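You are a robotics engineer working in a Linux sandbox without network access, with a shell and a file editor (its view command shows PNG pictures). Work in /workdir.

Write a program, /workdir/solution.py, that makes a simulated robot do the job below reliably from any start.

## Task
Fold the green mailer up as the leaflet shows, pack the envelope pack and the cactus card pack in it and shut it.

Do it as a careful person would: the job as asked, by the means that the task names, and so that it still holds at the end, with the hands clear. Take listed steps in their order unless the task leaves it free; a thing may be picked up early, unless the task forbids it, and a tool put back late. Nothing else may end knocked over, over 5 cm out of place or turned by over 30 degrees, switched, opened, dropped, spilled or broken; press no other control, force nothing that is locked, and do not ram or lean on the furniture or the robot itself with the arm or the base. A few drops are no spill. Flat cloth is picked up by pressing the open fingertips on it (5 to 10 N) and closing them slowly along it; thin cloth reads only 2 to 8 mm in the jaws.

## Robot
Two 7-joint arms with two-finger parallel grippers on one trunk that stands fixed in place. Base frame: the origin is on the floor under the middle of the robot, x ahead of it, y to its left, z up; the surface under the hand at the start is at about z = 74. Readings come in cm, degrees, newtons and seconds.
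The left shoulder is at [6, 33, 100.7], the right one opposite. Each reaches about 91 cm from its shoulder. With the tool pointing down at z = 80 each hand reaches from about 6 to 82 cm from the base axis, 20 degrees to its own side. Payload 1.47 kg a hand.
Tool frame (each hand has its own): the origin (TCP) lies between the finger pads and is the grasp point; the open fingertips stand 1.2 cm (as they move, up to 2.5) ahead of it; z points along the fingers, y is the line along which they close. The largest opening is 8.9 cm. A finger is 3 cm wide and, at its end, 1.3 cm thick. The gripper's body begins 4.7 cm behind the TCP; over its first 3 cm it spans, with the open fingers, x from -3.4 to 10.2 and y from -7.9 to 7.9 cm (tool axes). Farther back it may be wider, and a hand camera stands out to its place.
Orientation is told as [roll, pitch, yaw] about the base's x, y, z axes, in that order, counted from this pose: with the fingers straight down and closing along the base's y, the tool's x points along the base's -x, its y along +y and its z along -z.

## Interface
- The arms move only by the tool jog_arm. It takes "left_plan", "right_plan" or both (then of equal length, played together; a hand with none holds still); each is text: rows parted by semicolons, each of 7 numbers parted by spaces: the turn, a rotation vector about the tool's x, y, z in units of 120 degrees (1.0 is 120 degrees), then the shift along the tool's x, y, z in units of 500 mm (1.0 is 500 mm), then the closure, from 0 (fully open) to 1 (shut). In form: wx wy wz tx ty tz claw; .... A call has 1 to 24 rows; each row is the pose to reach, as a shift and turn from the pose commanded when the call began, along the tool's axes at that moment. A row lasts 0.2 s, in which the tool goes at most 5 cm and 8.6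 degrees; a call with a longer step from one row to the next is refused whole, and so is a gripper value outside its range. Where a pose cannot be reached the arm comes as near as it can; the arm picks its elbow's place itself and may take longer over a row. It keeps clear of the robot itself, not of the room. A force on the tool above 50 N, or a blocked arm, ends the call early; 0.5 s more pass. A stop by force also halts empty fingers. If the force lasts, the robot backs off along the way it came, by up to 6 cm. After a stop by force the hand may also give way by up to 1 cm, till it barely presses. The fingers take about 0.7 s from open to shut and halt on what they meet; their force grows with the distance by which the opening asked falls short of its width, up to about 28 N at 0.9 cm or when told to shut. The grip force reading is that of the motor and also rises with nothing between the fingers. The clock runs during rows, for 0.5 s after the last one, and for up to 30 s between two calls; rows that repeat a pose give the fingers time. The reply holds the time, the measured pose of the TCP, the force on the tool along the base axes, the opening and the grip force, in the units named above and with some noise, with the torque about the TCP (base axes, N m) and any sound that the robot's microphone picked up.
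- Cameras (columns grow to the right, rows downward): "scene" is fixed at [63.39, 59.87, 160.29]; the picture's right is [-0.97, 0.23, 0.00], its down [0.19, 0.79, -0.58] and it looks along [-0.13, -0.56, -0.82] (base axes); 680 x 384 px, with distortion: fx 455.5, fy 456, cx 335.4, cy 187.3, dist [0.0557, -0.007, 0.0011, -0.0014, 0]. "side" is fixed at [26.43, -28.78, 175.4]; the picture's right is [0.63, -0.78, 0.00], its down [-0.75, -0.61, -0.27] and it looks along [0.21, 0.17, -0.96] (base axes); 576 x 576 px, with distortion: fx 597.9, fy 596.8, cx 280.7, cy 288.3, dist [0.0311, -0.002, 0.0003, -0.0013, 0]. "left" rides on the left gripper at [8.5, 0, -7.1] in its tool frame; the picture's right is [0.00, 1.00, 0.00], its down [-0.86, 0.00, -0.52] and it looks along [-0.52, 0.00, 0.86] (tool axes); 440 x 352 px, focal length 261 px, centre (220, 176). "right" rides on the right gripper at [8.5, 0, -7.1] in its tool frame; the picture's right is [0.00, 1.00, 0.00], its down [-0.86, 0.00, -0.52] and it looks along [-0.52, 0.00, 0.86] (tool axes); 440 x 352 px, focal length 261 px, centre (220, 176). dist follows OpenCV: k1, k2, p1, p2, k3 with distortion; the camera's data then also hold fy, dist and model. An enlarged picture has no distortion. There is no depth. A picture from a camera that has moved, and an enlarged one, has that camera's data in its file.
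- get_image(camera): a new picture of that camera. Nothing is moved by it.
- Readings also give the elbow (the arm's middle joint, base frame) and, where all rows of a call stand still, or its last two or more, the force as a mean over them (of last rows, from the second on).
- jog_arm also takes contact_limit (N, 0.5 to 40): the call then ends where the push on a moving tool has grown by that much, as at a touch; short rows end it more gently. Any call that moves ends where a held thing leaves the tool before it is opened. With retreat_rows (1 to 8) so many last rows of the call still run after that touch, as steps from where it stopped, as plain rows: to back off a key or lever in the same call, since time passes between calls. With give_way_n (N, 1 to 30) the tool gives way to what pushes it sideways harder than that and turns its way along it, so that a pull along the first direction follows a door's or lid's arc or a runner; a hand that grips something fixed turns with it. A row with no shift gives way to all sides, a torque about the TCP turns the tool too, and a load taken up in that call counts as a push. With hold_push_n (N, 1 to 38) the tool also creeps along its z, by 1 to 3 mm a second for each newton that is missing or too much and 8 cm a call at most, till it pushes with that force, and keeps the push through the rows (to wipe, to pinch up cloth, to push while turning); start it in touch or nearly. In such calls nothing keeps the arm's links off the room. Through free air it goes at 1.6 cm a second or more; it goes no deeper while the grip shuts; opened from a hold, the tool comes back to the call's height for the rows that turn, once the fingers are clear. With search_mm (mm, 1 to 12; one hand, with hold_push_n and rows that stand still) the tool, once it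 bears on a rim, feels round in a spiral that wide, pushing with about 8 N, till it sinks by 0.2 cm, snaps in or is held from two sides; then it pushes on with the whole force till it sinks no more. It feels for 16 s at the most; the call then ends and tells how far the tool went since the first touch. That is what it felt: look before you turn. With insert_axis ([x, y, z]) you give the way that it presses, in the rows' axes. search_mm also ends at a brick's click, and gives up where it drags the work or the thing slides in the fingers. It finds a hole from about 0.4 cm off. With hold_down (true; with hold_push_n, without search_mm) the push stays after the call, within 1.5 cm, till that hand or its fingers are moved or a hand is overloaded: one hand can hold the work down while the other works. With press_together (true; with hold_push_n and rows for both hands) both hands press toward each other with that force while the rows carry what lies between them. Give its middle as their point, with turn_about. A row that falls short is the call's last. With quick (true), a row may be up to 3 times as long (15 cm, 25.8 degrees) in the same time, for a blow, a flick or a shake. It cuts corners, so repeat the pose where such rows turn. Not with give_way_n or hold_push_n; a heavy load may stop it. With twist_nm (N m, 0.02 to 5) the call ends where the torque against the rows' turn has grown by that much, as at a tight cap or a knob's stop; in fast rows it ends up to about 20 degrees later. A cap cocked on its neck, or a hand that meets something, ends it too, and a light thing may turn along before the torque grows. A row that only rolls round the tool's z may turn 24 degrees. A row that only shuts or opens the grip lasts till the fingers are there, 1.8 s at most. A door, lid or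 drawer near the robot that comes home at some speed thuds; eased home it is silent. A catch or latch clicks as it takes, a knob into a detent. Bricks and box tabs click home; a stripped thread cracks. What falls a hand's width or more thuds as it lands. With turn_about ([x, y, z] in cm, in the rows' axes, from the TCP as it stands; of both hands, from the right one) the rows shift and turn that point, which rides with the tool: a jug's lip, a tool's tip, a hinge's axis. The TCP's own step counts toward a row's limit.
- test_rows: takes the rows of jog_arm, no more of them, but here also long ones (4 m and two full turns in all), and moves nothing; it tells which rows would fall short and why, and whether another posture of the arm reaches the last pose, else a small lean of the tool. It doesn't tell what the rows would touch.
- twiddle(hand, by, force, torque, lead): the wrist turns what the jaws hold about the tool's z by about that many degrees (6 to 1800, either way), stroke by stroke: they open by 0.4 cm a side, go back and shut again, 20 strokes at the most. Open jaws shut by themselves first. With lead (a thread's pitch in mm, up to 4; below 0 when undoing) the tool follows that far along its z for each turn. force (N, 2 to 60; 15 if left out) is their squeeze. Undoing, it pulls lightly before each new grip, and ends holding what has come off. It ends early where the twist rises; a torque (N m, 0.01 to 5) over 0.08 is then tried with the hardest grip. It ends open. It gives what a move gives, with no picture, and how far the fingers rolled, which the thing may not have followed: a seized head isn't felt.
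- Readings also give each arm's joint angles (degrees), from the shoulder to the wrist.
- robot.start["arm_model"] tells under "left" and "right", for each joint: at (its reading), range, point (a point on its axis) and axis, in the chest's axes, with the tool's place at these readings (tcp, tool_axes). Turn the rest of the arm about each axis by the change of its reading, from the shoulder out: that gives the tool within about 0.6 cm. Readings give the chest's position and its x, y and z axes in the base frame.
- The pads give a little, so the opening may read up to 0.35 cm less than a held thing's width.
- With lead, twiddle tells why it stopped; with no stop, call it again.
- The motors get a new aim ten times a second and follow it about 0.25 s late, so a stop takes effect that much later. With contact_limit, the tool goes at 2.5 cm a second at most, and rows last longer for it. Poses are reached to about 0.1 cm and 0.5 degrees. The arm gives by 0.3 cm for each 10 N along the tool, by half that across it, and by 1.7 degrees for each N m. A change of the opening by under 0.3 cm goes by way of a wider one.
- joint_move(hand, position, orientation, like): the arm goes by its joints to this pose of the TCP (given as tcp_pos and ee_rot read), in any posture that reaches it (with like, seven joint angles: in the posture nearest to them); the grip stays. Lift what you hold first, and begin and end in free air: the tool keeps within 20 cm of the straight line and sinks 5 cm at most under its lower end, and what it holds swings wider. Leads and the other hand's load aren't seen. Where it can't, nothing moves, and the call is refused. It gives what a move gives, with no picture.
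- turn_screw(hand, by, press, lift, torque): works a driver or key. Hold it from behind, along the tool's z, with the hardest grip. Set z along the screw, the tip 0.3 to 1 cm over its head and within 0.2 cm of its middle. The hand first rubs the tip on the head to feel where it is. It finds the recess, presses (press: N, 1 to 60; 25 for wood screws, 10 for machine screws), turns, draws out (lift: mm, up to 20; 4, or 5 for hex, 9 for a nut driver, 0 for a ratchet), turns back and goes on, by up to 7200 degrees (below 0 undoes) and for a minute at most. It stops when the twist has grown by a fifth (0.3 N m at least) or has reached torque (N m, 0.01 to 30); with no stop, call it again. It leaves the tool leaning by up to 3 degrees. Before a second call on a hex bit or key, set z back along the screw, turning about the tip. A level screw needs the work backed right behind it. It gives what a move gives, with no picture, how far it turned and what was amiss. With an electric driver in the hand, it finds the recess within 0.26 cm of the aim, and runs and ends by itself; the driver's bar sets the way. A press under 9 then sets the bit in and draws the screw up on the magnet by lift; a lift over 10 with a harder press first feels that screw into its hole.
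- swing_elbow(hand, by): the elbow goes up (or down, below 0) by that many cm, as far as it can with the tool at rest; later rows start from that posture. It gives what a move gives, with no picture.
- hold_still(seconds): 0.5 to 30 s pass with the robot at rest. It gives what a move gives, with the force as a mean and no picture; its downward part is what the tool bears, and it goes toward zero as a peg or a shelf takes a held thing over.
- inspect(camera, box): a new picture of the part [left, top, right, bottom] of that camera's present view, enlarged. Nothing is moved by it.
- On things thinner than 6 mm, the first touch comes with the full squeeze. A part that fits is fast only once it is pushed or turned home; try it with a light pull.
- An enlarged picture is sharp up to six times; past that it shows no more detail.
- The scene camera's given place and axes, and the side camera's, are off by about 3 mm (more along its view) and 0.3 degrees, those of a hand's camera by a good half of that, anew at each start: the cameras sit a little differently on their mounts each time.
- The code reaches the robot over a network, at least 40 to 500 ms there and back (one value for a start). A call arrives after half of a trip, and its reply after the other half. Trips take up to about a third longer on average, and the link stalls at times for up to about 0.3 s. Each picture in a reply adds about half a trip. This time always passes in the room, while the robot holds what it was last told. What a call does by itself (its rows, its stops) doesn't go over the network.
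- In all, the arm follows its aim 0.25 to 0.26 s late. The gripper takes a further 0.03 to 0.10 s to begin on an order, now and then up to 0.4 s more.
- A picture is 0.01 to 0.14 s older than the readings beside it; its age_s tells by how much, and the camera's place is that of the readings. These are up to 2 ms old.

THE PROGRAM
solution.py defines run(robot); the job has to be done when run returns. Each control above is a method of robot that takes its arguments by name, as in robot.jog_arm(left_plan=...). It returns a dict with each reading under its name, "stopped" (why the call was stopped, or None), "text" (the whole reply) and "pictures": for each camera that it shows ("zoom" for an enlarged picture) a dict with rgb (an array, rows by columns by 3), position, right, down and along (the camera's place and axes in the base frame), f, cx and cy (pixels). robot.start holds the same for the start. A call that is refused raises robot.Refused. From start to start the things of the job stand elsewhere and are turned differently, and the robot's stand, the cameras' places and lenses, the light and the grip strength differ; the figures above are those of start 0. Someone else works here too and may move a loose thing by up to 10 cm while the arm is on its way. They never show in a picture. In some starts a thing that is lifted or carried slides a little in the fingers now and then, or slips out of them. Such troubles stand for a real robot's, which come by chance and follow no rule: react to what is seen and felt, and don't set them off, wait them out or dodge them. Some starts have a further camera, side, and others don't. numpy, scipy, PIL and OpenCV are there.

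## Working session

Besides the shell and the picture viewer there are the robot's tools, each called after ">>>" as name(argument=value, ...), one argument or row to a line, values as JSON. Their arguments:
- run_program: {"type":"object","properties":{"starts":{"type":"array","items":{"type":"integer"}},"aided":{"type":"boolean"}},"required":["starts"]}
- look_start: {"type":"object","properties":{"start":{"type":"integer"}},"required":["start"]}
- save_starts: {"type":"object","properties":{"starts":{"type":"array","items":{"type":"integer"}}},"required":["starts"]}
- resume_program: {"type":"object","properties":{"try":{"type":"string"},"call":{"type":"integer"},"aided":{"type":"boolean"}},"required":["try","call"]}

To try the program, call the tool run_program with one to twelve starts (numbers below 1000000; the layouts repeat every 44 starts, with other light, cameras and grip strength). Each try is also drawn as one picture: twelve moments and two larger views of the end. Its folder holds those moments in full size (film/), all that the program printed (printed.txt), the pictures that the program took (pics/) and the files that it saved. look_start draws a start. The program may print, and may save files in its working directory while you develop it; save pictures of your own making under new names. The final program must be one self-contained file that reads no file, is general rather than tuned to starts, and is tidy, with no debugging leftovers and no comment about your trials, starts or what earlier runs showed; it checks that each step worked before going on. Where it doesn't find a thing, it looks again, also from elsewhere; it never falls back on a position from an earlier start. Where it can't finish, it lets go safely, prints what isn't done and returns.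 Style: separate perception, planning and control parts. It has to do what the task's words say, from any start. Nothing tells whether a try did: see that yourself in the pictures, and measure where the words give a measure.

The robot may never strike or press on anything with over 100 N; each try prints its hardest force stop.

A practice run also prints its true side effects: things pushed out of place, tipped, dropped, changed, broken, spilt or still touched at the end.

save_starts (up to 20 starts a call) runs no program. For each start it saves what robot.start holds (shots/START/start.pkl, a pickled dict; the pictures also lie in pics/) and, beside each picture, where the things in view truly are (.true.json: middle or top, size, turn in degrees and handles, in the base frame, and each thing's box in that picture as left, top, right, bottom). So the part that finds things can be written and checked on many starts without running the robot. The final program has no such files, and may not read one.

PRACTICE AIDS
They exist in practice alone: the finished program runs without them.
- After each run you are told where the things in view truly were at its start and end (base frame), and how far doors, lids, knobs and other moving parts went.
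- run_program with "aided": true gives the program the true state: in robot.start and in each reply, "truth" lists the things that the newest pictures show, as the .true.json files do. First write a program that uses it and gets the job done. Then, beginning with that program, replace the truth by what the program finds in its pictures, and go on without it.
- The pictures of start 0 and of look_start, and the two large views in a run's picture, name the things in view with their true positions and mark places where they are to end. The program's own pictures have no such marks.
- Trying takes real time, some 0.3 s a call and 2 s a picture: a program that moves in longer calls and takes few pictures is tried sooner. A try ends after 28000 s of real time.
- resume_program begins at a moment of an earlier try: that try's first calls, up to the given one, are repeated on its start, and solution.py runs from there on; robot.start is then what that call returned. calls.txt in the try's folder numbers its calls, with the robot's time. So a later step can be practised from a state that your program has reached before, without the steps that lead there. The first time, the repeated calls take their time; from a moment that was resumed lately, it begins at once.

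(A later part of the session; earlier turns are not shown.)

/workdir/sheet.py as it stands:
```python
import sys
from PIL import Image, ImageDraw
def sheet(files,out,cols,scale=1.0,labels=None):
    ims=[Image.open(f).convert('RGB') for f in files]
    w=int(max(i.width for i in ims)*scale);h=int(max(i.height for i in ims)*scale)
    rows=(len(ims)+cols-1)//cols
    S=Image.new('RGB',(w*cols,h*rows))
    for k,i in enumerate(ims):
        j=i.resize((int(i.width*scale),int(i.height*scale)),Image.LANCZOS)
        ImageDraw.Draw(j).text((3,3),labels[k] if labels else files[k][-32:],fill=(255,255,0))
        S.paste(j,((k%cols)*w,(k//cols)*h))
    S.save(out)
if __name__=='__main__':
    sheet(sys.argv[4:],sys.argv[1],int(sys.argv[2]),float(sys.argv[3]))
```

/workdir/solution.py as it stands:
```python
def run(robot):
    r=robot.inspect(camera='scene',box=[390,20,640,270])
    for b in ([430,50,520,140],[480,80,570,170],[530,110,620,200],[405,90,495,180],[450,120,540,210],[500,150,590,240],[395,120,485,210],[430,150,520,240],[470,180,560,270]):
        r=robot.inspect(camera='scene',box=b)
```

View /workdir/v/a.png

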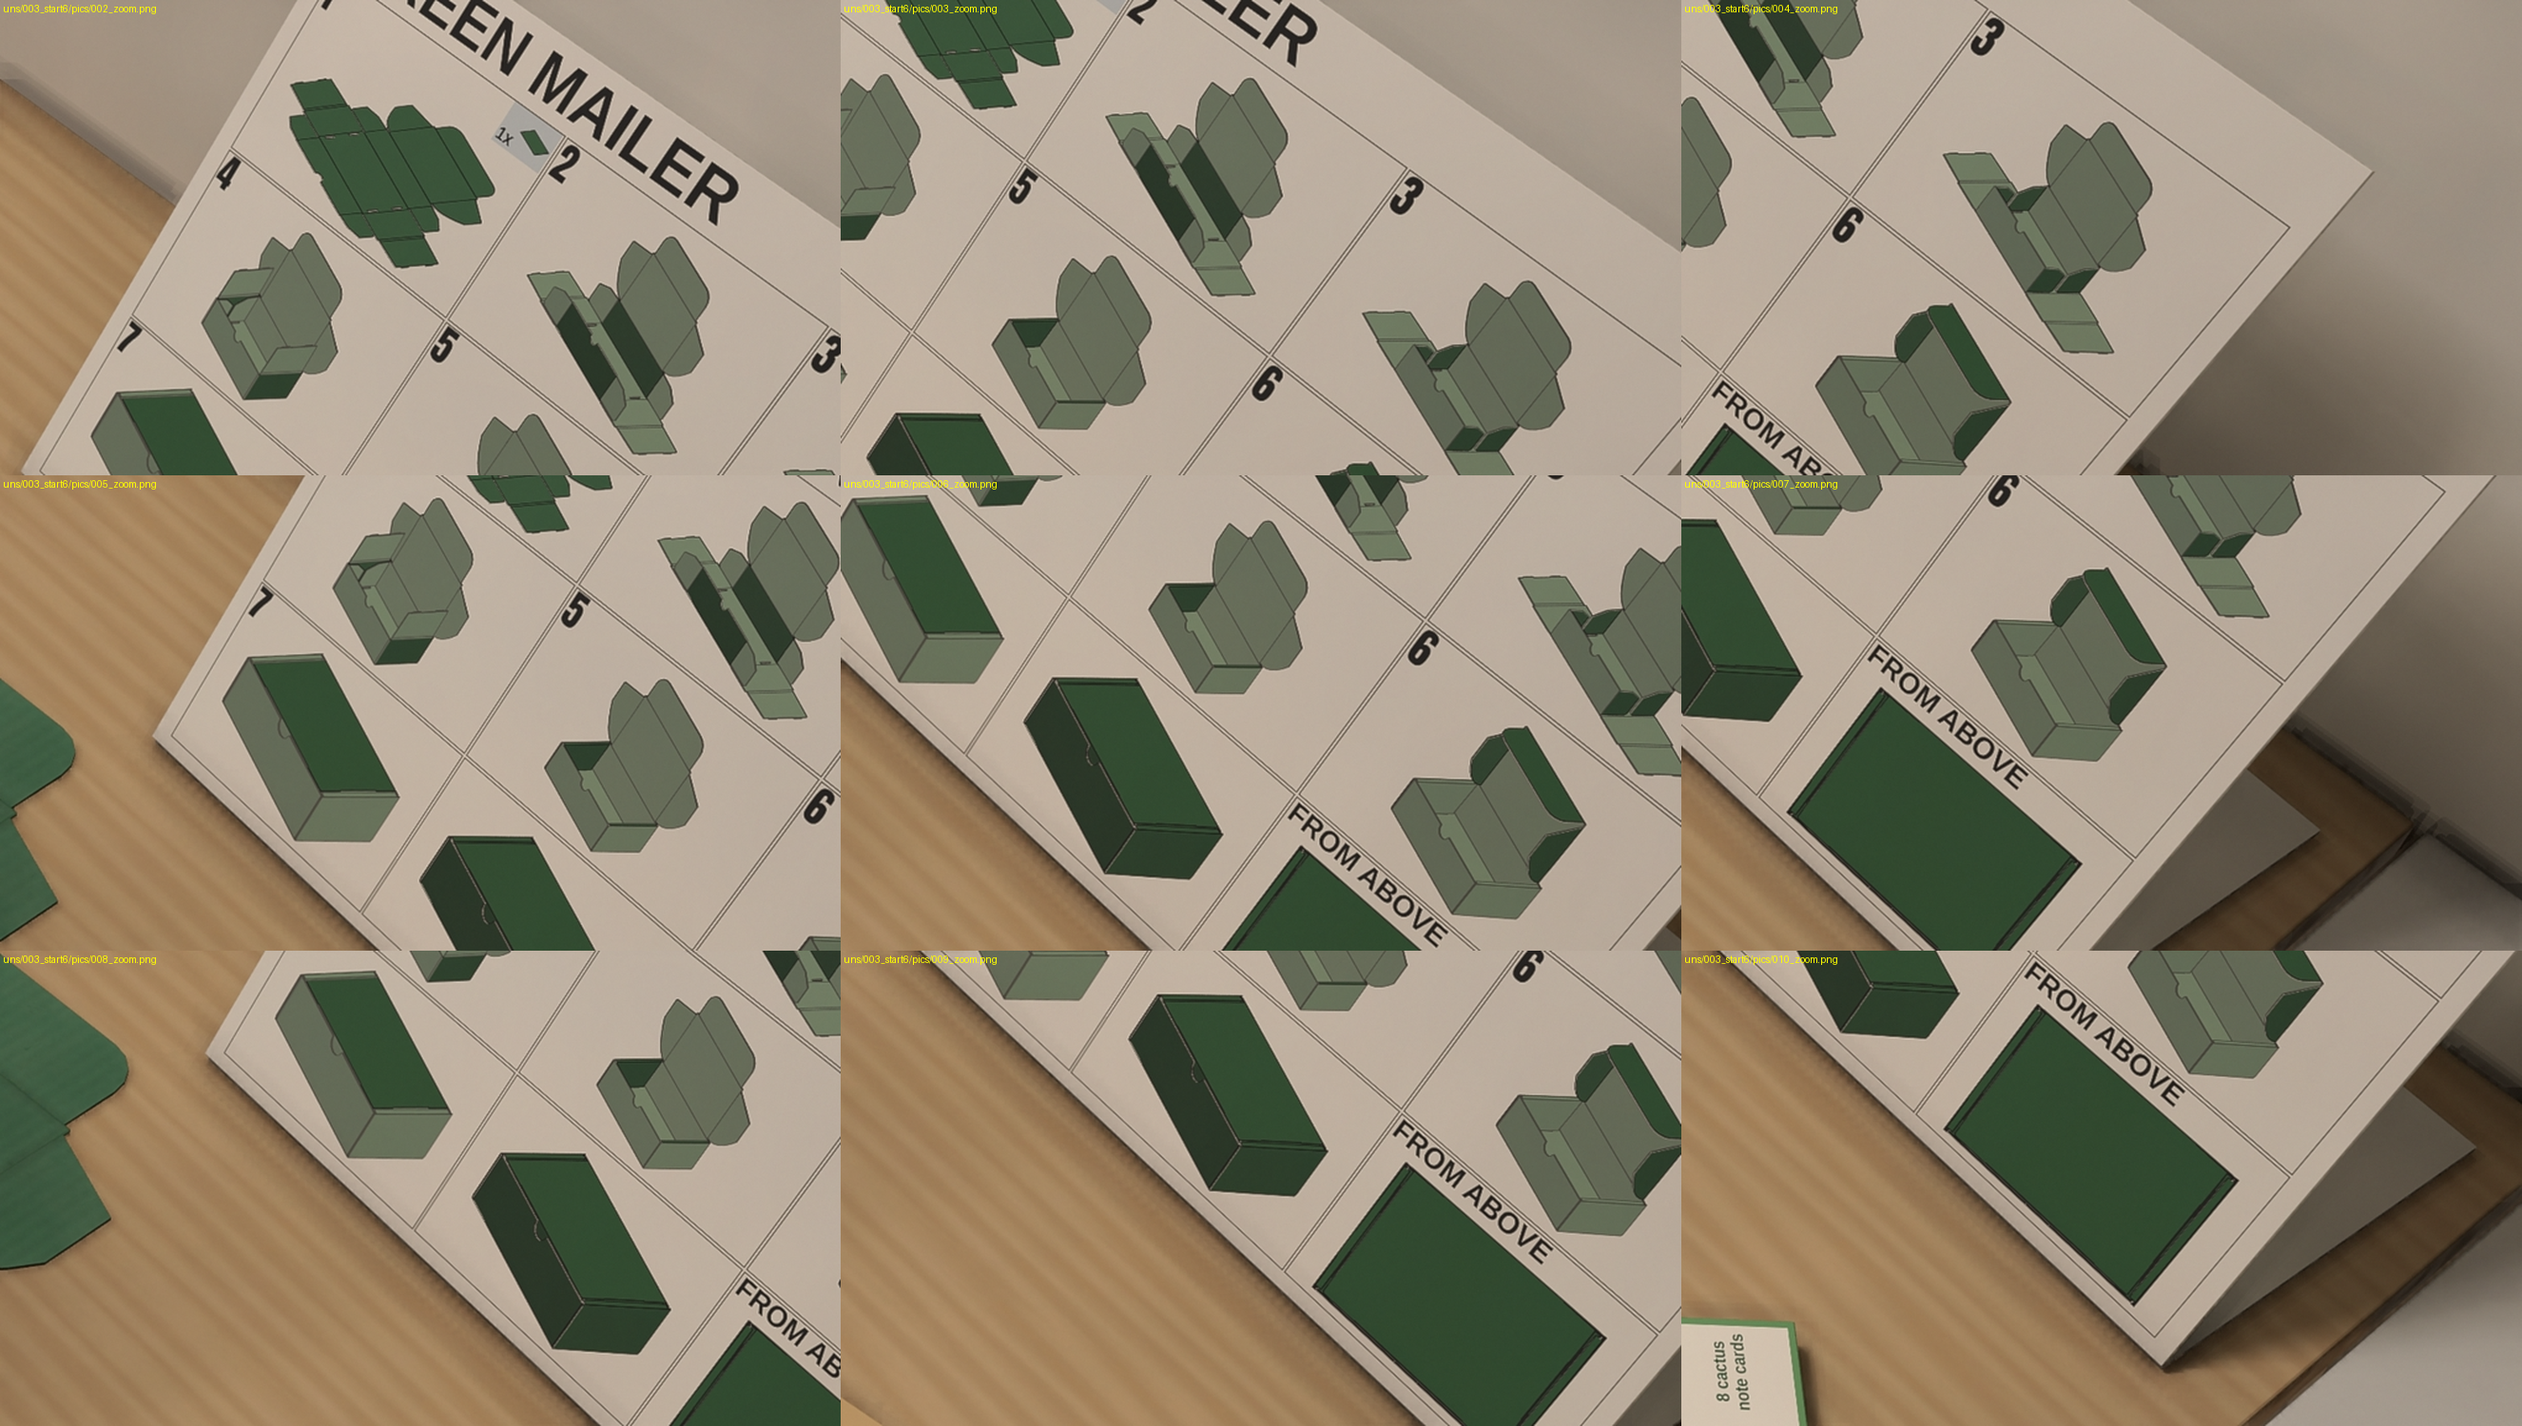

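```bash
cd /workdir; pip list 2>/dev/null | head -40; which gcc g++ clang; mkdir -p dev; cat > dev/lib0.py <<'E'
import math, time, json
import numpy as np, cv2
from scipy.spatial.transform import Rotation as Rot, Slerp
np.set_printoptions(precision=2, suppress=True, linewidth=200)
R0 = np.diag([-1.0, 1.0, -1.0])
def rot(axis, deg):
    a = np.asarray(axis, float)
    return Rot.from_rotvec(a / np.linalg.norm(a) * math.radians(deg)).as_matrix()
X, Y, Z = np.eye(3)
def from_rpy(rpy): return Rot.from_euler('xyz', rpy, degrees=True).as_matrix() @ R0
def to_rpy(R): return Rot.from_matrix(R @ R0).as_euler('xyz', degrees=True)
def down(yaw): return rot(Z, yaw) @ R0
def angle_between(A, B): return math.degrees(Rot.from_matrix(A.T @ B).magnitude())
SIDES = ('left', 'right')
class Arms:
    def __init__(self, robot):
        self.robot = robot
        self.last = robot.start
        self.pos, self.R, self.claw = {}, {}, {}
        for h in SIDES:
            self.sync(h)
            self.claw[h] = float(np.clip(1 - self.last[h + '_grip_width'] / 8.86, 0, 1))
            if self.claw[h] < .02: self.claw[h] = 0.
            if self.claw[h] > .95: self.claw[h] = 1.
    def measured(self, h):
        return np.array(self.last[h + '_tcp_pos'], float), from_rpy(self.last[h + '_ee_rot'])
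    def force(self, h): return np.array(self.last[h + '_ft_force'], float)
    def sync(self, h): self.pos[h], self.R[h] = self.measured(h)
    def rows(self, paths, step=4.0, turn=8.0):
        """paths: hand -> list of (pos,R,claw) of equal length; returns dense rows."""
        hands = list(paths)
        cur = {h: (self.pos[h], self.R[h], self.claw[h]) for h in hands}
        out = {h: [] for h in hands}
        for k in range(len(paths[hands[0]])):
            tgt = {}
            for h in hands:
                w = tuple(paths[h][k]) + (None,) * 3
                tgt[h] = tuple(cur[h][i] if w[i] is None else (np.asarray(w[i], float) if i < 2 else w[i]) for i in range(3))
            n = max(max(math.ceil(np.linalg.norm(tgt[h][0] - cur[h][0]) / step - 1e-6), math.ceil(angle_between(cur[h][1], tgt[h][1]) / turn - 1e-6), 1) for h in hands)
            for h in hands:
                rv = Rot.from_matrix(cur[h][1].T @ tgt[h][1]).as_rotvec()
                for i in range(1, n + 1):
                    s = i / n
                    out[h].append((cur[h][0] + s * (tgt[h][0] - cur[h][0]), cur[h][1] @ Rot.from_rotvec(rv * s).as_matrix(), cur[h][2] + s * (tgt[h][2] - cur[h][2])))
                cur[h] = tgt[h]
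        return out
    def text(self, h, rows):
        t = []
        for p, R, c in rows:
            w = Rot.from_matrix(self.R[h].T @ R).as_rotvec(degrees=True) / 120
            s = self.R[h].T @ (p - self.pos[h]) / 50
            t.append(' '.join('%.5f' % v for v in (*w, *s, min(1, max(0, c)))))
        return '; '.join(t)
    def go(self, step=4.0, turn=8.0, left=None, right=None, **opt):
        paths = {h: p for h, p in (('left', left), ('right', right)) if p is not None}
        rows = self.rows(paths, step, turn)
        hands = list(rows)
        n = len(rows[hands[0]]); i = 0
        while i < n:
            j = i + 1
            while j < n and j - i < 24 and all(np.abs(self.R[h].T @ (rows[h][j][0] - self.pos[h])).max() < 49 and angle_between(self.R[h], rows[h][j][1]) < 118 for h in hands): j += 1
            self.last = self.robot.jog_arm(**{h + '_plan': self.text(h, rows[h][i:j]) for h in hands}, **opt)
            for h in hands:
                self.pos[h], self.R[h], self.claw[h] = rows[h][j - 1]
            if self.last['stopped']:
                for h in hands: self.sync(h)
                return self.last['stopped']
            for h in hands:
                p, R = self.measured(h)
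                if np.linalg.norm(p - self.pos[h]) > 1.0 or angle_between(R, self.R[h]) > 4:
                    print('OFF', h, p - self.pos[h], angle_between(R, self.R[h]), self.note())
                    self.sync(h)
            i = j
        return None
    def note(self):
        return ' | '.join(l for l in self.last['text'].split('\n') if not l.startswith(('t:', 'left_', 'right_', 'chest')))
    def show(self, tag='', hands=SIDES):
        s = '%s t=%.1f' % (tag, self.last['t'])
        for h in hands:
            p, R = self.measured(h)
            s += ' %s p%s d%s F%s w%.2f' % (h[0].upper(), p, p - self.pos[h], self.force(h), self.last[h + '_grip_width'])
        print(s, self.note())
def truth(reply):
    return {t['name'].replace('green mailer ', ''): t for t in reply.get('truth', [])}
def angles(reply):
    return {''.join(w[0] for w in n.split()) if ' ' in n else n: t['now'] for n, t in truth(reply).items() if 'now' in t}
E
cat > dev/e1.py <<'E'
def run(robot):
    A=Arms(robot)
    T=truth(robot.start); c=np.array(T['green mailer']['centre'])
    # left camera straight down above the blank
    Rc=rot(Y,31.1)@down(0)
    for cam in ([52,14,118],[47,9,100],[57,9,100],[52,26,100]):
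        p=np.array(cam)-Rc@np.array([8.5,0,-7.1])
        A.go(left=[(p,Rc,0)]); A.show()
        r=robot.get_image(camera='left'); print(angles(r))
        print(list(r.keys()), r['text'])
        for b in ([0,0,220,176],[220,0,440,176],[0,176,220,352],[220,176,440,352]):
            if cam[2]==118: robot.inspect(camera='left',box=b)
    A.go(left=[([42,25,100],down(0),0)])
    A.go(right=[([48,-8,95],down(0),1)]); A.show()
    # left camera looks at the right gripper from +y
    Rl=rot(X,-58.9)@down(270)
    print(robot.test_rows(left_plan=A.text('left',A.rows({'left':[([45,25,100],down(90),0)]})['left'])))
    A.go(left=[([48,25,100],down(135),0),([48,25,100],down(270),0)]); A.show()
    p=np.array([48,25,98])-Rl@np.array([8.5,0,-7.1])
    A.go(left=[(p,Rl,0)]); A.show()
    for yaw,claw in ((0,1),(-90,1),(-90,.5),(-90,0)):
        A.go(right=[(None,down(yaw),claw),(None,None,claw),(None,None,claw)]); A.show()
        robot.inspect(camera='left',box=[110,60,330,236])
        robot.inspect(camera='left',box=[180,160,260,224])
    print(A.last['text'])
E
cat dev/lib0.py dev/e1.py > solution.py
```

```text
which: no gcc in (/usr/local/sbin:/usr/local/bin:/usr/sbin:/usr/bin:/sbin:/bin)
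which: no g++ in (/usr/local/sbin:/usr/local/bin:/usr/sbin:/usr/bin:/sbin:/bin)
which: no clang in (/usr/local/sbin:/usr/local/bin:/usr/sbin:/usr/bin:/sbin:/bin)
```

>>> run_program(
  starts=[0],
  aided=true,
)

```text
start 0: the program ran to its end; ended at 38 s after 31 calls; force stops 0; side effects: none; picture: runs/004_start0/film.png
truly, at the start (base frame, cm): green mailer middle [51.8, 8.9, 74.2], turned 4.0 degrees; envelope pack middle [59.1, -14.4, 74.8], turned 133.0 degrees; green mailer inside top [51.8, 9.3, 74.3], turned 4.0 degrees; cactus card pack middle [39.2, -22.9, 74.9], turned 137.0 degrees; green mailer left back ear middle [39.8, 16.7, 74.1], turned to 0.1 degrees (shut 90.0, open 0.0); green mailer left outer wall middle [39.8, 7.9, 74.1], turned to 0.3 degrees (shut 90.0, open 0.0); green mailer back wall middle [51.1, 17.7, 74.2], turned to -0.1 degrees (shut 90.0, open 0.0); green mailer left wall top middle [36.5, 7.7, 74.1], turned to 0.1 degrees (shut 90.0, open 0.0); green mailer left inner wall middle [33.4, 7.4, 74.1], turned to 0.1 degrees (shut 90.0, open 0.0); green mailer left lid wing middle [40.0, 25.8, 74.1], turned to 0.3 degrees (shut 90.0, open 0.0); green mailer left front ear middle [41.1, -0.7, 74.1], turned to 0.1 degrees (shut 90.0, open 0.0); green mailer lid middle [50.5, 26.4, 74.2], turned to -0.0 degrees (shut 90.0, open 0.0); green mailer front wall middle [52.5, 0.1, 74.2], turned to 0.0 degrees (shut 90.0, open 0.0); green mailer right back ear middle [62.6, 18.4, 74.2], turned to -0.0 degrees (shut 90.0, open 0.0); green mailer right outer wall middle [63.9, 9.8, 74.3], turned to 0.7 degrees (shut 90.0, open 0.0); green mailer right lid wing middle [60.9, 27.4, 74.2], turned to -0.0 degrees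 (shut 90.0, open 0.0)
truly, at the end (base frame, cm): green mailer middle [51.8, 8.9, 74.2], turned 4.0 degrees; envelope pack middle [59.1, -14.4, 74.8], turned 133.0 degrees; green mailer inside top [51.8, 9.3, 74.3], turned 4.0 degrees; cactus card pack middle [39.2, -22.9, 74.9], turned 137.0 degrees; green mailer front wall middle [52.5, 0.1, 74.2], turned to 0.0 degrees (shut 90.0, open 0.0); green mailer left front ear middle [41.1, -0.7, 74.1], turned to 0.1 degrees (shut 90.0, open 0.0); green mailer left outer wall middle [39.8, 7.9, 74.1], turned to 0.3 degrees (shut 90.0, open 0.0); green mailer right front ear middle [63.9, 1.1, 74.2], turned to -0.0 degrees (shut 90.0, open 0.0); green mailer back wall middle [51.1, 17.7, 74.2], turned to -0.1 degrees (shut 90.0, open 0.0); green mailer left wall top middle [36.5, 7.7, 74.1], turned to 0.1 degrees (shut 90.0, open 0.0); green mailer left back ear middle [39.8, 16.7, 74.1], turned to 0.1 degrees (shut 90.0, open 0.0); green mailer left inner wall middle [33.4, 7.4, 74.1], turned to 0.1 degrees (shut 90.0, open 0.0); green mailer lid middle [50.5, 26.4, 74.2], turned to -0.0 degrees (shut 90.0, open 0.0); green mailer left lid wing middle [40.0, 25.8, 74.1], turned to 0.3 degrees (shut 90.0, open 0.0); green mailer right back ear middle [62.6, 18.4, 74.2], turned to -0.0 degrees (shut 90.0, open 0.0); green mailer right outer wall middle [63.9, 9.8, 74.3], turned to 0.7 degrees (shut 90.0, open 0.0)
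truly, parts that move: green mailer left back ear turns from 90 (shut) to 0 (open) degrees: 0.1 at the start, 0.1 to 0.1 on the way, 0.1 at the end; green mailer left outer wall turns from 90 (shut) to 0 (open) degrees: 0.3 at the start, 0.3 to 0.3 on the way, 0.3 at the end; green mailer back wall turns from 90 (shut) to 0 (open) degrees: -0.1 at the start, -0.1 to -0.1 on the way, -0.1 at the end; green mailer left wall top turns from 90 (shut) to 0 (open) degrees: 0.1 at the start, 0.1 to 0.1 on the way, 0.1 at the end; green mailer left inner wall turns from 90 (shut) to 0 (open) degrees: 0.1 at the start, 0.1 to 0.1 on the way, 0.1 at the end; green mailer left lid wing turns from 90 (shut) to 0 (open) degrees: 0.3 at the start, 0.3 to 0.3 on the way, 0.3 at the end; green mailer left front ear turns from 90 (shut) to 0 (open) degrees: 0.1 at the start, 0.1 to 0.1 on the way, 0.1 at the end; green mailer lid turns from 90 (shut) to 0 (open) degrees: -0 at the start, -0 to -0 on the way, -0 at the end
open': [90.0, 0.0]}, {'name': 'green mailer left inner wall', 'centre': [33.4, 7.4, 74.1], 'handles': [[31.2, 7.3, 74.1]], 'moves': 'turns', 'axis': [-0.08, 1.0, 0.0], 'pivot': [36.3, 7.7, 74.1], 'now': 0.1, 'shut_open': [90.0, 0.0]}, {'name': 'green mailer right outer wall', 'centre': [63.9, 9.8, 74.3], 'moves': 'turns', 'axis': [0.08, -1.0, 0.0], 'pivot': [60.9, 9.6, 74.2], 'now': 0.7, 'shut_open': [90.0, 0.0]}], 'pictures': {}}
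 t=24.3 L p[ 47.97  25.42 100.05] d[-0.03  0.42  0.05] F[-0.4  0.  -0.2] w8.86 R p[48.23 -7.95 95.01] d[0.23 0.05 0.01] F[ 0.   0.3 -0.5] w0.00 left joints allow a turn about the tool's z of: [270.0, -80.0]
 t=26.7 L p[ 47.72  14.8  101.82] d[-0.28  0.27  0.21] F[ 0.6 -0.2  0.7] w8.86 R p[48.23 -7.95 95.01] d[0.23 0.05 0.01] F[ 0.1 -0.1  0.4] w0.00 left joints allow a turn about the tool's z of: [230.0, -110.0]
 t=28.0 L p[ 47.72  14.83 101.8 ] d[-0.28  0.3   0.19] F[ 1.1 -0.6  1.1] w8.86 R p[48.23 -7.95 95.01] d[0.23 0.05 0.01] F[ 0.   0.3 -0.4] w0.00 right joints allow a turn about the tool's z of: [360.0, -20.0]
 t=32.3 L p[ 47.7   14.8  101.81] d[-0.3   0.27  0.2 ] F[0.1 0.2 0.1] w8.86 R p[48.06 -8.04 95.06] d[ 0.06 -0.04  0.06] F[ 0.3 -0.2  0.5] w0.00 right joints allow a turn about the tool's z of: [280.0, -110.0]
 t=34.8 L p[ 47.71  14.81 101.81] d[-0.29  0.28  0.2 ] F[-0.2  0.   0.3] w8.86 R p[48.06 -8.03 95.06] d[ 0.06 -0.03  0.06] F[-0.1  0.1  1.1] w4.41 right joints allow a turn about the tool's z of: [280.0, -110.0]
 t=37.3 L p[ 47.71  14.81 101.81] d[-0.29  0.28  0.2 ] F[ 0.1  0.5 -0.5] w8.86 R p[48.06 -8.03 95.06] d[ 0.06 -0.03  0.06] F[-0.1  0.5  0.8] w8.89 right joints allow a turn about the tool's z of: [280.0, -110.0]
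t: 37.3
left_tcp_pos: [47.71, 14.81, 101.81]
left_ee_rot: [-0.1, -58.8, -90.3]
left_ft_force: [0.1, 0.5, -0.5]
left_mean force: [0.2, 0.22, 0.01]
left_torque: [0.02, 0.0, -0.01]
left_grip_width: 8.86
left_grasp_force: 0.0
left_joint angles: [-8.4, -5.1, 6.7, 128.6, 62.7, 75.3, 59.5]
left_elbow: [8.48, 32.59, 130.28]
right_tcp_pos: [48.06, -8.03, 95.06]
right_ee_rot: [-0.1, 0.1, -89.9]
right_ft_force: [-0.1, 0.5, 0.8]
right_mean force: [-0.03, 0.15, 0.07]
right_torque: [0.01, -0.02, 0.02]
right_grip_width: 8.89
right_grasp_force: 0.2
right_joint angles: [103.4, 19.9, -79.7, 113.5, 21.7, 64.6, -75.6]
right_elbow: [8.42, -21.3, 127.91]
right joints allow a turn about the tool's z of: [280.0, -110.0]
chest position: [-0.04, -0.03, 100.77]
chest axes: [[1.0, 0.0, 0.0], [0.0, 1.0, 0.0], [0.0, 0.0, 1.0]]
```

```bash
cd /workdir; cut -c1-300 runs/004_start0/printed.txt | head -20; ls runs/004_start0/pics | grep png | tr '\n' ' '; P=runs/004_start0/pics; python3 sheet.py v/a.png 4 0.8 $(ls $P/*zoom.png | tail -8)
```

```text
OFF left [-0.84  0.08 -0.7 ] 2.501998883572986 left hand out of reach, approached as far as the arm can: row 4 (row 4: the arm is stretched; short by 1.1 cm and 3.0 degrees) | left joints allow a turn about the tool's z of: [10.0, -340.0]
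 t=1.8 L p[ 54.77  14.08 106.83] d[0. 0. 0.] F[ 0.7  0.4 -0.8] w8.86 R p[ 42.68 -17.84 100.05] d[ 0.02  0.02 -0.01] F[0.1 0.3 0.1] w8.85 left hand out of reach, approached as far as the arm can: row 4 (row 4: the arm is stretched; short by 1.1 cm and 3.0 degrees) | left joints allow a turn about the
{'lfe': 0.1, 'fw': 0.0, 'bw': -0.1, 'rbe': -0.0, 'row': 0.7, 'rwt': -0.0, 'lid': -0.0, 'rlw': -0.0, 'lbe': 0.1, 'riw': -0.0, 'rfe': -0.0, 'low': 0.3}
['stopped', 'text', 'taken', 'truth', 'pictures'] taken
 t=5.4 L p[50.53  8.7  89.77] d[-0.08 -0.3   0.24] F[ 0.   1.1 -0.2] w8.86 R p[ 42.65 -17.85 100.07] d[-0.01  0.01  0.01] F[0.2 0.  0. ] w8.85 left joints allow a turn about the tool's z of: [10.0, -360.0]
{'fw': 0.0, 'bw': -0.1, 'low': 0.3, 'lfe': 0.1, 'lbe': 0.1, 'row': 0.7, 'lwt': 0.1, 'rfe': -0.0, 'rbe': -0.0, 'rwt': -0.0, 'liw': 0.1, 'lid': -0.0}
['stopped', 'text', 'taken', 'truth', 'pictures'] taken
OFF left [-1.53 -0.36  0.27] 0.27947376312667 left hand out of reach, approached as far as the arm can: row 3 (row 3: the arm is stretched; short by 1.6 cm and 0.0 degrees) | left joints allow a turn about the tool's z of: [20.0, -340.0]
 t=7.4 L p[59.08  8.64 89.8 ] d[0. 0. 0.] F[0.  0.5 0.1] w8.86 R p[ 42.67 -17.85 100.06] d[0.01 0.01 0.  ] F[ 0.2 -0.5  0.7] w8.85 left hand out of reach, approached as far as the arm can: row 3 (row 3: the arm is stretched; short by 1.6 cm and 0.0 degrees) | left joints allow a turn about the tool'
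{'row': 0.7, 'rwt': -0.0, 'rfe': -0.0, 'rbe': -0.0, 'fw': 0.0, 'riw': -0.0, 'bw': -0.1, 'rlw': -0.0, 'low': 0.3, 'lid': -0.0, 'lfe': 0.1, 'lbe': 0.1}
['stopped', 'text', 'taken', 'truth', 'pictures'] taken
 t=9.7 L p[55.25 26.15 89.67] d[-0.36  0.15  0.14] F[-0.2  1.4 -0.4] w8.86 R p[ 42.66 -17.83 100.05] d[ 0.    0.03 -0.01] F[0.4 0.1 0. ] w8.85 left joints allow a turn about the tool's z of: [0.0, -360.0]
{'lid': -0.0, 'rlw': -0.0, 'bw': -0.1, 'tf': 0.0, 'rbe': -0.0, 'llw': 0.3, 'lbe': 0.1, 'row': 0.7, 'rwt': -0.0, 'riw': -0.0, 'low': 0.3, 'fw': 0.0}
['stopped', 'text', 'taken', 'truth', 'pictures'] taken
 t=14.2 L p[ 41.81  25.22 100.18] d[-0.19  0.22  0.18] F[-0.3 -0.1 -0.1] w8.86 R p[48.25 -7.97 95.  ] d[0.25 0.03 0.  ] F[-0.1 -0.1  0.5] w0.00 right joints allow a turn about the tool's z of: [360.0, -20.0]
{'stopped': None, 'text': 'every row is in reach', 'every row is in reach': '', 'truth': [{'name': 'green mailer', 'centre': [51.8, 8.9, 74.2], 'size': [18.1, 11.7, 0.2], 'yaw': 4.0, 'tilt': 0, 'foot_top_z': [74.0, 74.3]}, {'name': 'envelope pack', 'centre': [59.1, -14.4, 74.8], 'size': [9.2, 5.8, 1
 t=24.3 L p[ 47.97  25.42 100.05] d[-0.03  0.42  0.05] F[-0.4  0.  -0.2] w8.86 R p[48.23 -7.95 95.01] d[0.23 0.05 0.01] F[ 0.   0.3 -0.5] w0.00 left joints allow a turn about the tool's z of: [270.0, -80.0]
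 t=26.7 L p[ 47.72  14.8  101.82] d[-0.28  0.27  0.21] F[ 0.6 -0.2  0.7] w8.86 R p[48.23 -7.95 95.01] d[0.23 0.05 0.01] F[ 0.1 -0.1  0.4] w0.00 left joints allow a turn about the tool's z of: [230.0, -110.0]
 t=28.0 L p[ 47.72  14.83 101.8 ] d[-0.28  0.3   0.19] F[ 1.1 -0.6  1.1] w8.86 R p[48.23 -7.95 95.01] d[0.23 0.05 0.01] F[ 0.   0.3 -0.4] w0.00 right joints allow a turn about the tool's z of: [360.0, -20.0]
 t=32.3 L p[ 47.7   14.8  101.81] d[-0.3   0.27  0.2 ] F[0.1 0.2 0.1] w8.86 R p[48.06 -8.04 95.06] d[ 0.06 -0.04  0.06] F[ 0.3 -0.2  0.5] w0.00 right joints allow a turn about the tool's z of: [280.0, -110.0]
000_left.png 000_right.png 000_scene.png 000_side.png 002_left.png 003_zoom.png 004_zoom.png 005_zoom.png 006_zoom.png 009_left.png 011_left.png 013_left.png 025_zoom.png 026_zoom.png 029_zoom.png 030_zoom.png 032_zoom.png 033_zoom.png 035_zoom.png 037_zoom.png 
```

View /workdir/v/a.png

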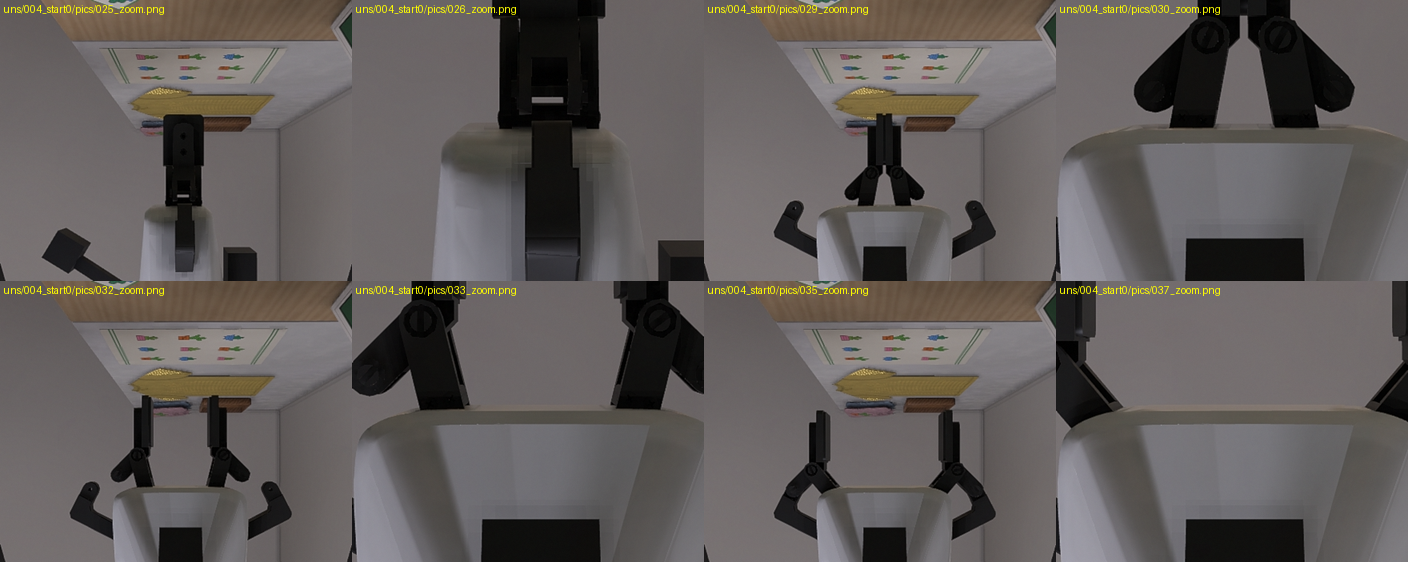

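```bash
cd /workdir; cat > dev/vis.py <<'E'
import json, numpy as np, cv2
def load(png):
    c=json.load(open(png[:-4]+'.json')); c['rgb']=cv2.imread(png)[:,:,::-1].copy()
    for k in ('position','right','down','along'): c[k]=np.array(c[k],float)
    return c
def project(c,P):
    d=np.asarray(P,float)-c['position']
    z=d@c['along']; x=d@c['right']/z; y=d@c['down']/z
    if 'dist' in c:
        k1,k2,p1,p2,k3=c['dist']; r=x*x+y*y; s=1+k1*r+k2*r*r+k3*r**3
        x,y=x*s+2*p1*x*y+p2*(r+2*x*x), y*s+p1*(r+2*y*y)+2*p2*x*y
    return np.stack([c['f']*x+c['cx'],c.get('fy',c['f'])*y+c['cy']],-1)
def ortho(c,o,ex,ey,xr,yr,s):
    xs=np.arange(xr[0],xr[1],1/s); ys=np.arange(yr[1],yr[0],-1/s)
    P=np.asarray(o)+xs[None,:,None]*np.asarray(ex)+ys[:,None,None]*np.asarray(ey)
    uv=project(c,P).astype(np.float32)-0.5
    return cv2.remap(c['rgb'],uv[...,0],uv[...,1],cv2.INTER_CUBIC)
def grid(im,xr,yr,s,step=1,lab=2):
    im=im.copy(); o=im.copy()
    for x in np.arange(np.ceil(xr[0]),xr[1],step):
        cv2.line(o,(int(round((x-xr[0])*s)),0),(int(round((x-xr[0])*s)),im.shape[0]),(255,255,0),1)
    for y in np.arange(np.ceil(yr[0]),yr[1],step):
        cv2.line(o,(0,int(round((yr[1]-y)*s))),(im.shape[1],int(round((yr[1]-y)*s))),(255,255,0),1)
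    im=cv2.addWeighted(im,.8,o,.2,0)
    for x in np.arange(np.ceil(xr[0]),xr[1],step):
        if x%lab==0: cv2.putText(im,'%d'%x,(int((x-xr[0])*s)-6,12),0,.4,(255,255,255))
    for y in np.arange(np.ceil(yr[0]),yr[1],step):
        if y%lab==0: cv2.putText(im,'%d'%y,(0,int((yr[1]-y)*s)+4),0,.4,(255,255,255))
    return im
def gam(im,g=.6): return (255*(im/255.)**g).astype(np.uint8)
def save(f,im): cv2.imwrite(f,im[:,:,::-1])
E
python3 - <<'E'
import sys; sys.path.insert(0,'/workdir/dev')
from vis import *
P='/workdir/runs/004_start0/pics/'
a=np.radians(4.4); ex=np.array([np.cos(a),np.sin(a),0]); ey=np.array([-np.sin(a),np.cos(a),0])
xr=(-24,24);yr=(-14,30);s=30
acc=0
for n in ('003','004','005','006'):
    im=ortho(load(P+n+'_zoom.png'),[51.83,8.87,74.2],ex,ey,xr,yr,s); acc=np.maximum(acc,im)
save('/workdir/v/a.png',grid(gam(acc),xr,yr,s))
ims=[]
for n,ex in (('025',[1,0,0]),('029',[1,0,0]),('032',[1,0,0]),('035',[1,0,0])):
    xr=(-11,11) if n=='025' else (-9,9)
    o=[48.06,-8.03+(1.5 if n!='025' else 0.6),95.06] if n!='025' else [48.23,-7.95+.6,95.01]
    ims.append(grid(gam(ortho(load(P+n+'_zoom.png'),o,ex,[0,0,1],xr,(-4,11),36),.5),xr,(-4,11),36,lab=1))
save('/workdir/v/b.png',np.vstack([np.hstack([ims[0],ims[1]]),np.hstack([ims[2],ims[3],np.zeros((ims[2].shape[0],ims[0].shape[1]-ims[2].shape[1],3),np.uint8)])]))
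E
```

```text
(no output)
```

View /workdir/v/a.png

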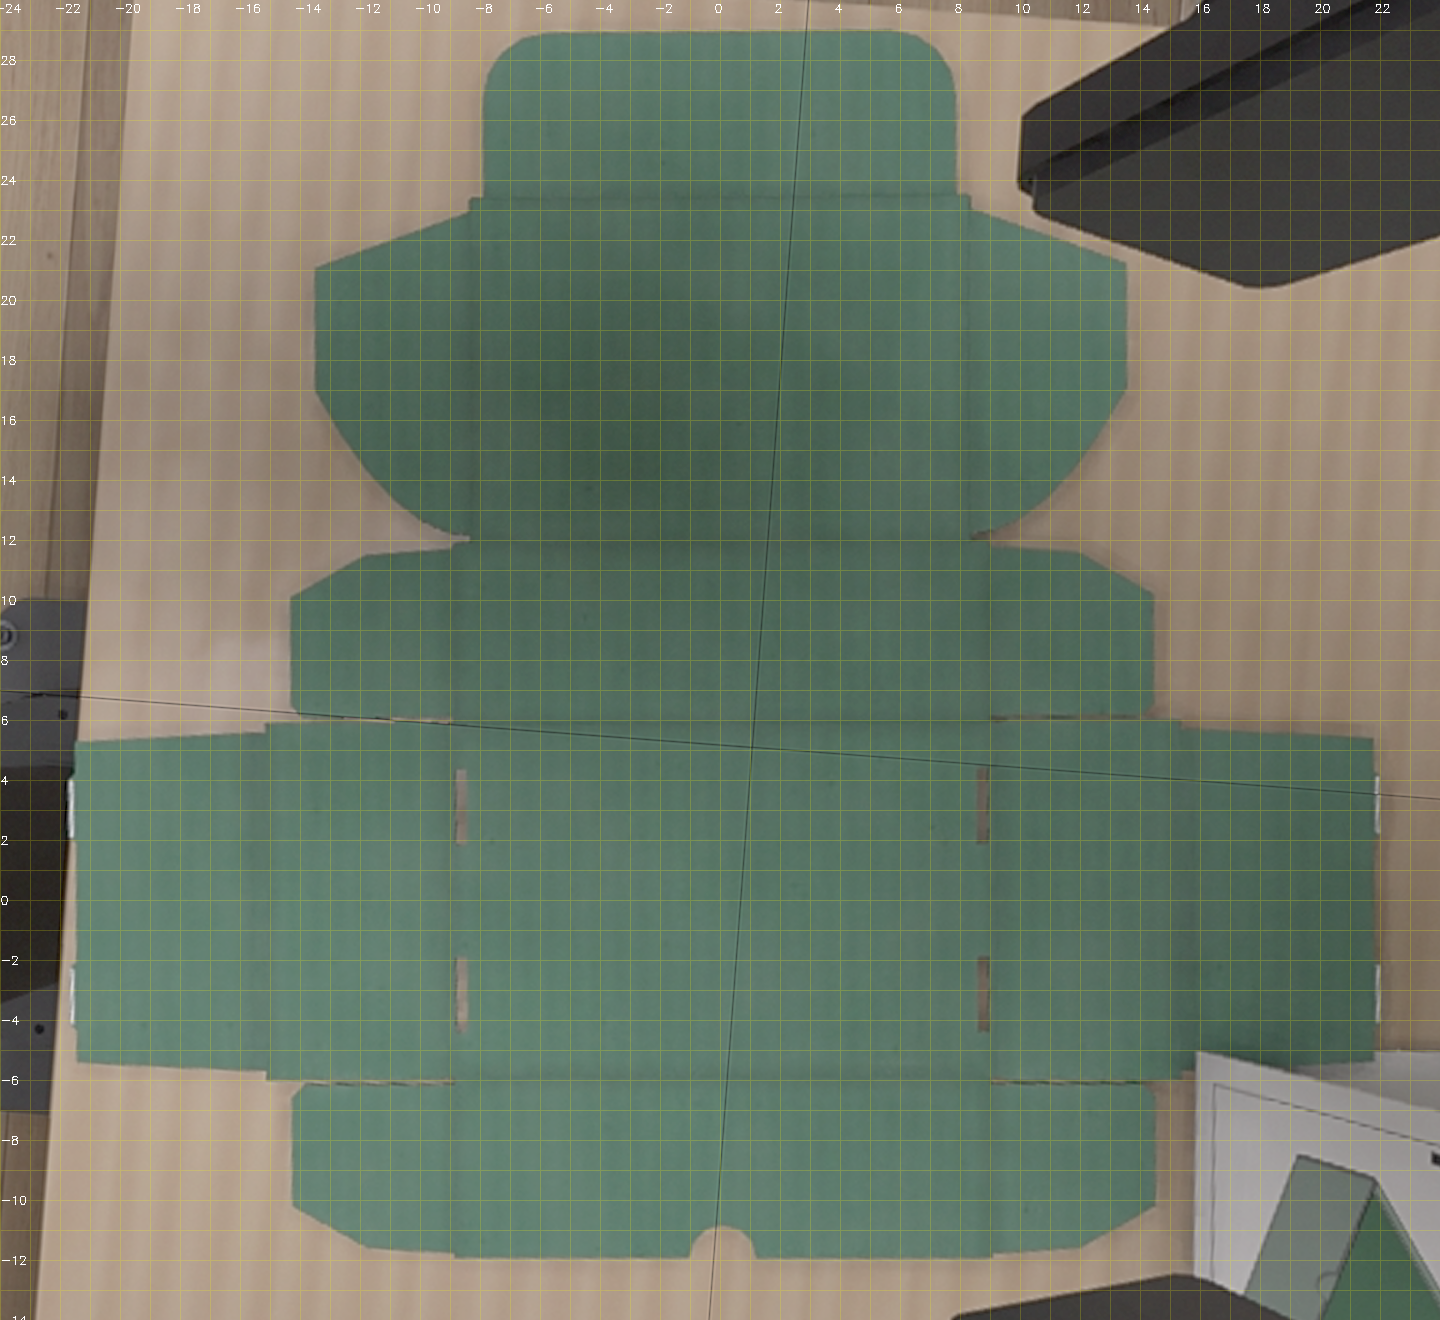

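View /workdir/v/b.png

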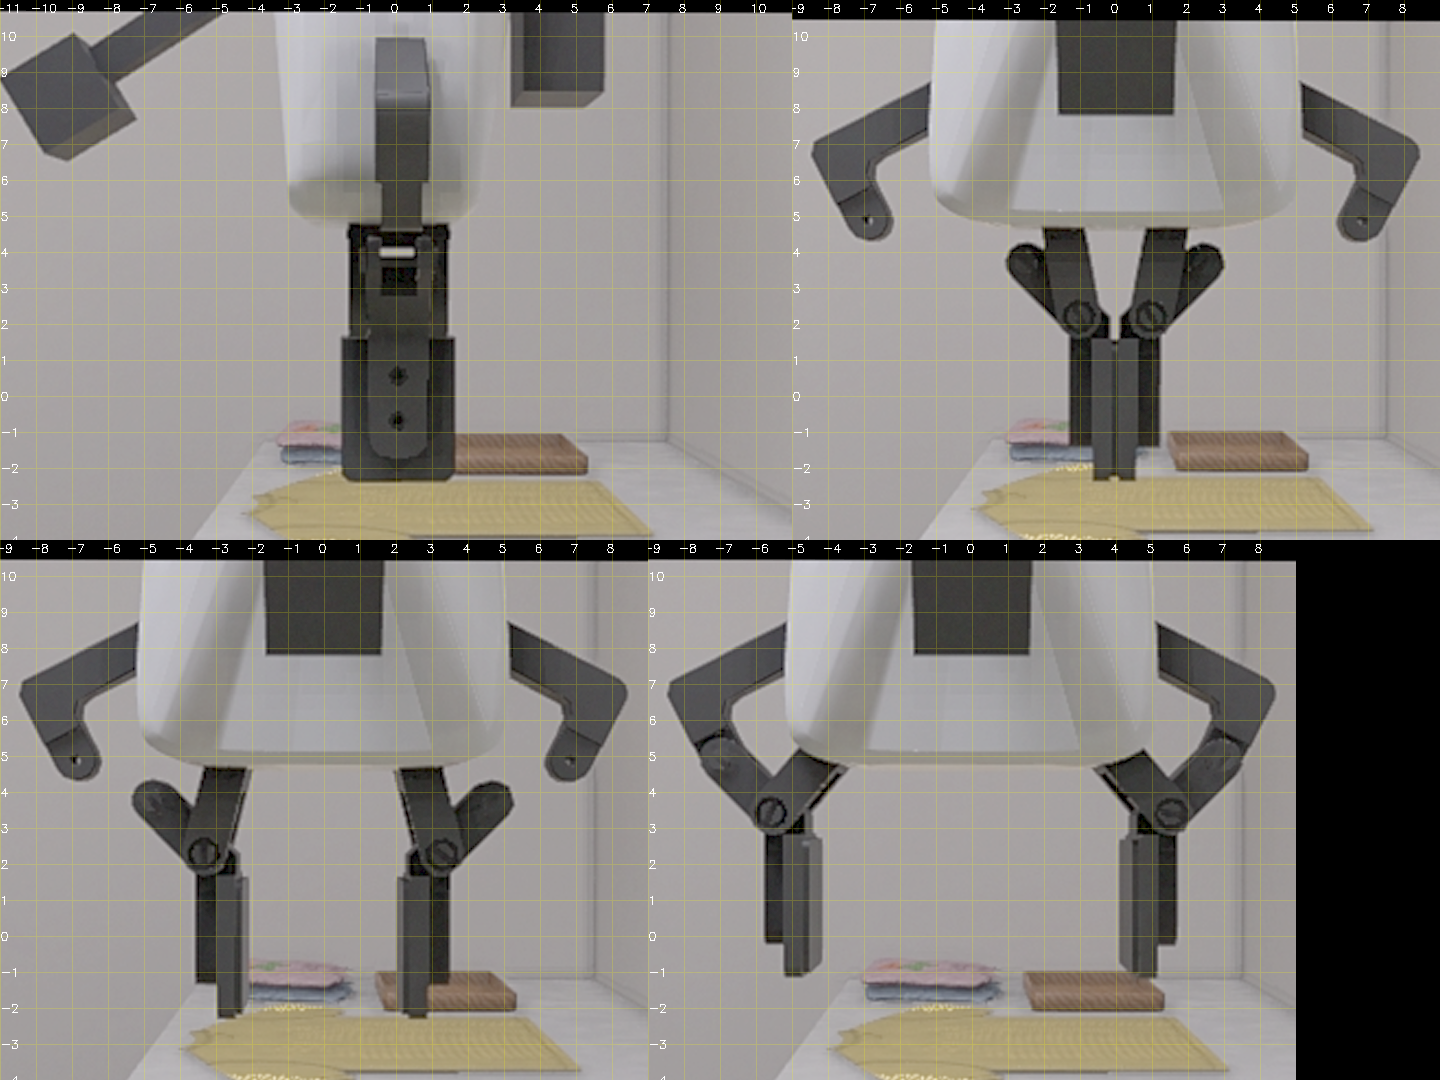

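```bash
cd /workdir; python3 - <<'E'
import sys,os; sys.path.insert(0,'/workdir/dev')
from vis import *
ims=[]
for s in range(20):
    c=load(f'/workdir/shots/{s}/pics/000_scene.png')
    xr=(-70,50);yr=(15,105)
    im=grid(gam(ortho(c,[0,0,74],[0,-1,0],[1,0,0],xr,yr,3.4),.8),xr,yr,3.4,10,20)
    cv2.putText(im,str(s)+(' side' if os.path.exists(f'/workdir/shots/{s}/pics/000_side.png') else ''),(30,40),0,.7,(255,0,0),2)
    ims.append(im)
save('/workdir/v/a.png',np.vstack([np.hstack(ims[i:i+4]) for i in range(0,20,4)]))
import pickle
for s in range(20):
    d=pickle.load(open(f'/workdir/shots/{s}/start.pkl','rb'))
    print(s,d['left_tcp_pos'],d['left_ee_rot'][2],d['right_tcp_pos'],d['right_ee_rot'][2],d['chest position'],d['pictures']['scene']['position'],d['pictures']['scene']['rgb'].shape[:2])
E
```

```text
0 [44.34, 13.09, 101.48] 0.1 [42.66, -17.86, 100.06] 0.0 [-0.04, -0.03, 100.77] [ 63.39  59.87 160.29] (384, 680)
1 [42.6, 17.86, 101.35] 0.0 [40.74, -21.98, 103.48] 0.0 [-0.02, 0.04, 100.77] [-11.83  79.05 219.71] (384, 680)
2 [41.3, 26.65, 103.82] 0.1 [46.24, -3.66, 102.89] 0.0 [-0.03, -0.06, 100.71] [ 14.61 -89.33 158.01] (384, 680)
3 [44.49, 39.41, 103.91] 0.0 [46.03, -4.81, 99.69] 0.0 [-0.04, -0.06, 100.63] [ 10.91 118.74 208.06] (384, 680)
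4 [45.08, 10.69, 103.06] 0.0 [57.32, -33.45, 100.04] -0.1 [0.03, -0.08, 100.54] [ 13.3  -45.51 159.82] (384, 680)
5 [53.75, 35.96, 97.89] 0.0 [45.64, -7.99, 103.51] 0.2 [-0.13, 0.06, 100.69] [ 86.14  75.23 141.09] (384, 680)
6 [43.77, 15.15, 104.12] 0.0 [35.31, -60.19, 102.43] 0.1 [0.08, -0.06, 100.65] [  9.96 -55.06 168.53] (384, 680)
7 [43.05, 23.75, 108.19] 0.0 [43.78, -14.79, 105.98] 0.0 [-0.0, -0.03, 100.71] [ 22.53  75.43 139.59] (384, 680)
8 [41.15, 21.2, 105.62] 0.1 [45.68, -66.02, 105.75] 0.1 [0.17, -0.03, 100.69] [  8.44  88.21 170.85] (384, 680)
9 [45.75, 26.67, 107.31] 0.0 [45.16, -10.28, 100.09] -0.1 [-0.06, 0.01, 100.83] [ 40.85  86.48 139.15] (384, 680)
10 [36.87, 13.18, 108.05] 0.0 [53.58, -26.5, 100.73] -0.1 [-0.15, -0.04, 100.55] [ 40.45  75.24 139.18] (384, 680)
11 [42.63, 18.17, 100.54] 0.0 [44.24, -67.74, 102.19] 0.0 [-0.06, -0.01, 100.71] [ 17.13 -65.81 168.33] (384, 680)
12 [41.91, 33.17, 102.96] 0.0 [38.6, -6.38, 107.44] 0.1 [0.02, 0.01, 100.6] [ -2.44  86.66 221.66] (384, 680)
13 [51.06, 26.44, 101.24] 0.1 [49.21, -61.13, 99.55] 0.1 [-0.05, 0.03, 100.69] [ 27.6  -75.26 162.25] (384, 680)
14 [36.28, 35.63, 108.25] 0.0 [46.17, 2.26, 103.49] 0.0 [-0.07, -0.02, 100.64] [-15.47 112.37 217.11] (384, 680)
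15 [43.4, 16.24, 102.05] 0.0 [37.91, -26.61, 108.15] 0.1 [0.05, 0.02, 100.72] [ 78.93  41.23 156.97] (384, 680)
16 [39.58, 24.05, 108.12] -0.1 [45.82, -6.53, 100.79] -0.1 [0.12, 0.08, 100.68] [ 30.09  87.26 132.53] (384, 680)
17 [44.76, 11.7, 99.82] 0.1 [58.92, -29.33, 99.04] 0.1 [0.03, -0.0, 100.66] [-11.11  85.84 148.62] (384, 680)
18 [44.45, 42.07, 102.88] -0.1 [49.79, -2.21, 107.82] -0.1 [-0.03, 0.08, 100.69] [ -0.3   71.64 138.33] (384, 680)
19 [45.86, 34.72, 97.76] 0.0 [38.83, -4.81, 106.64] 0.0 [0.04, 0.02, 100.71] [ 17.65 -64.97 136.21] (384, 680)
```

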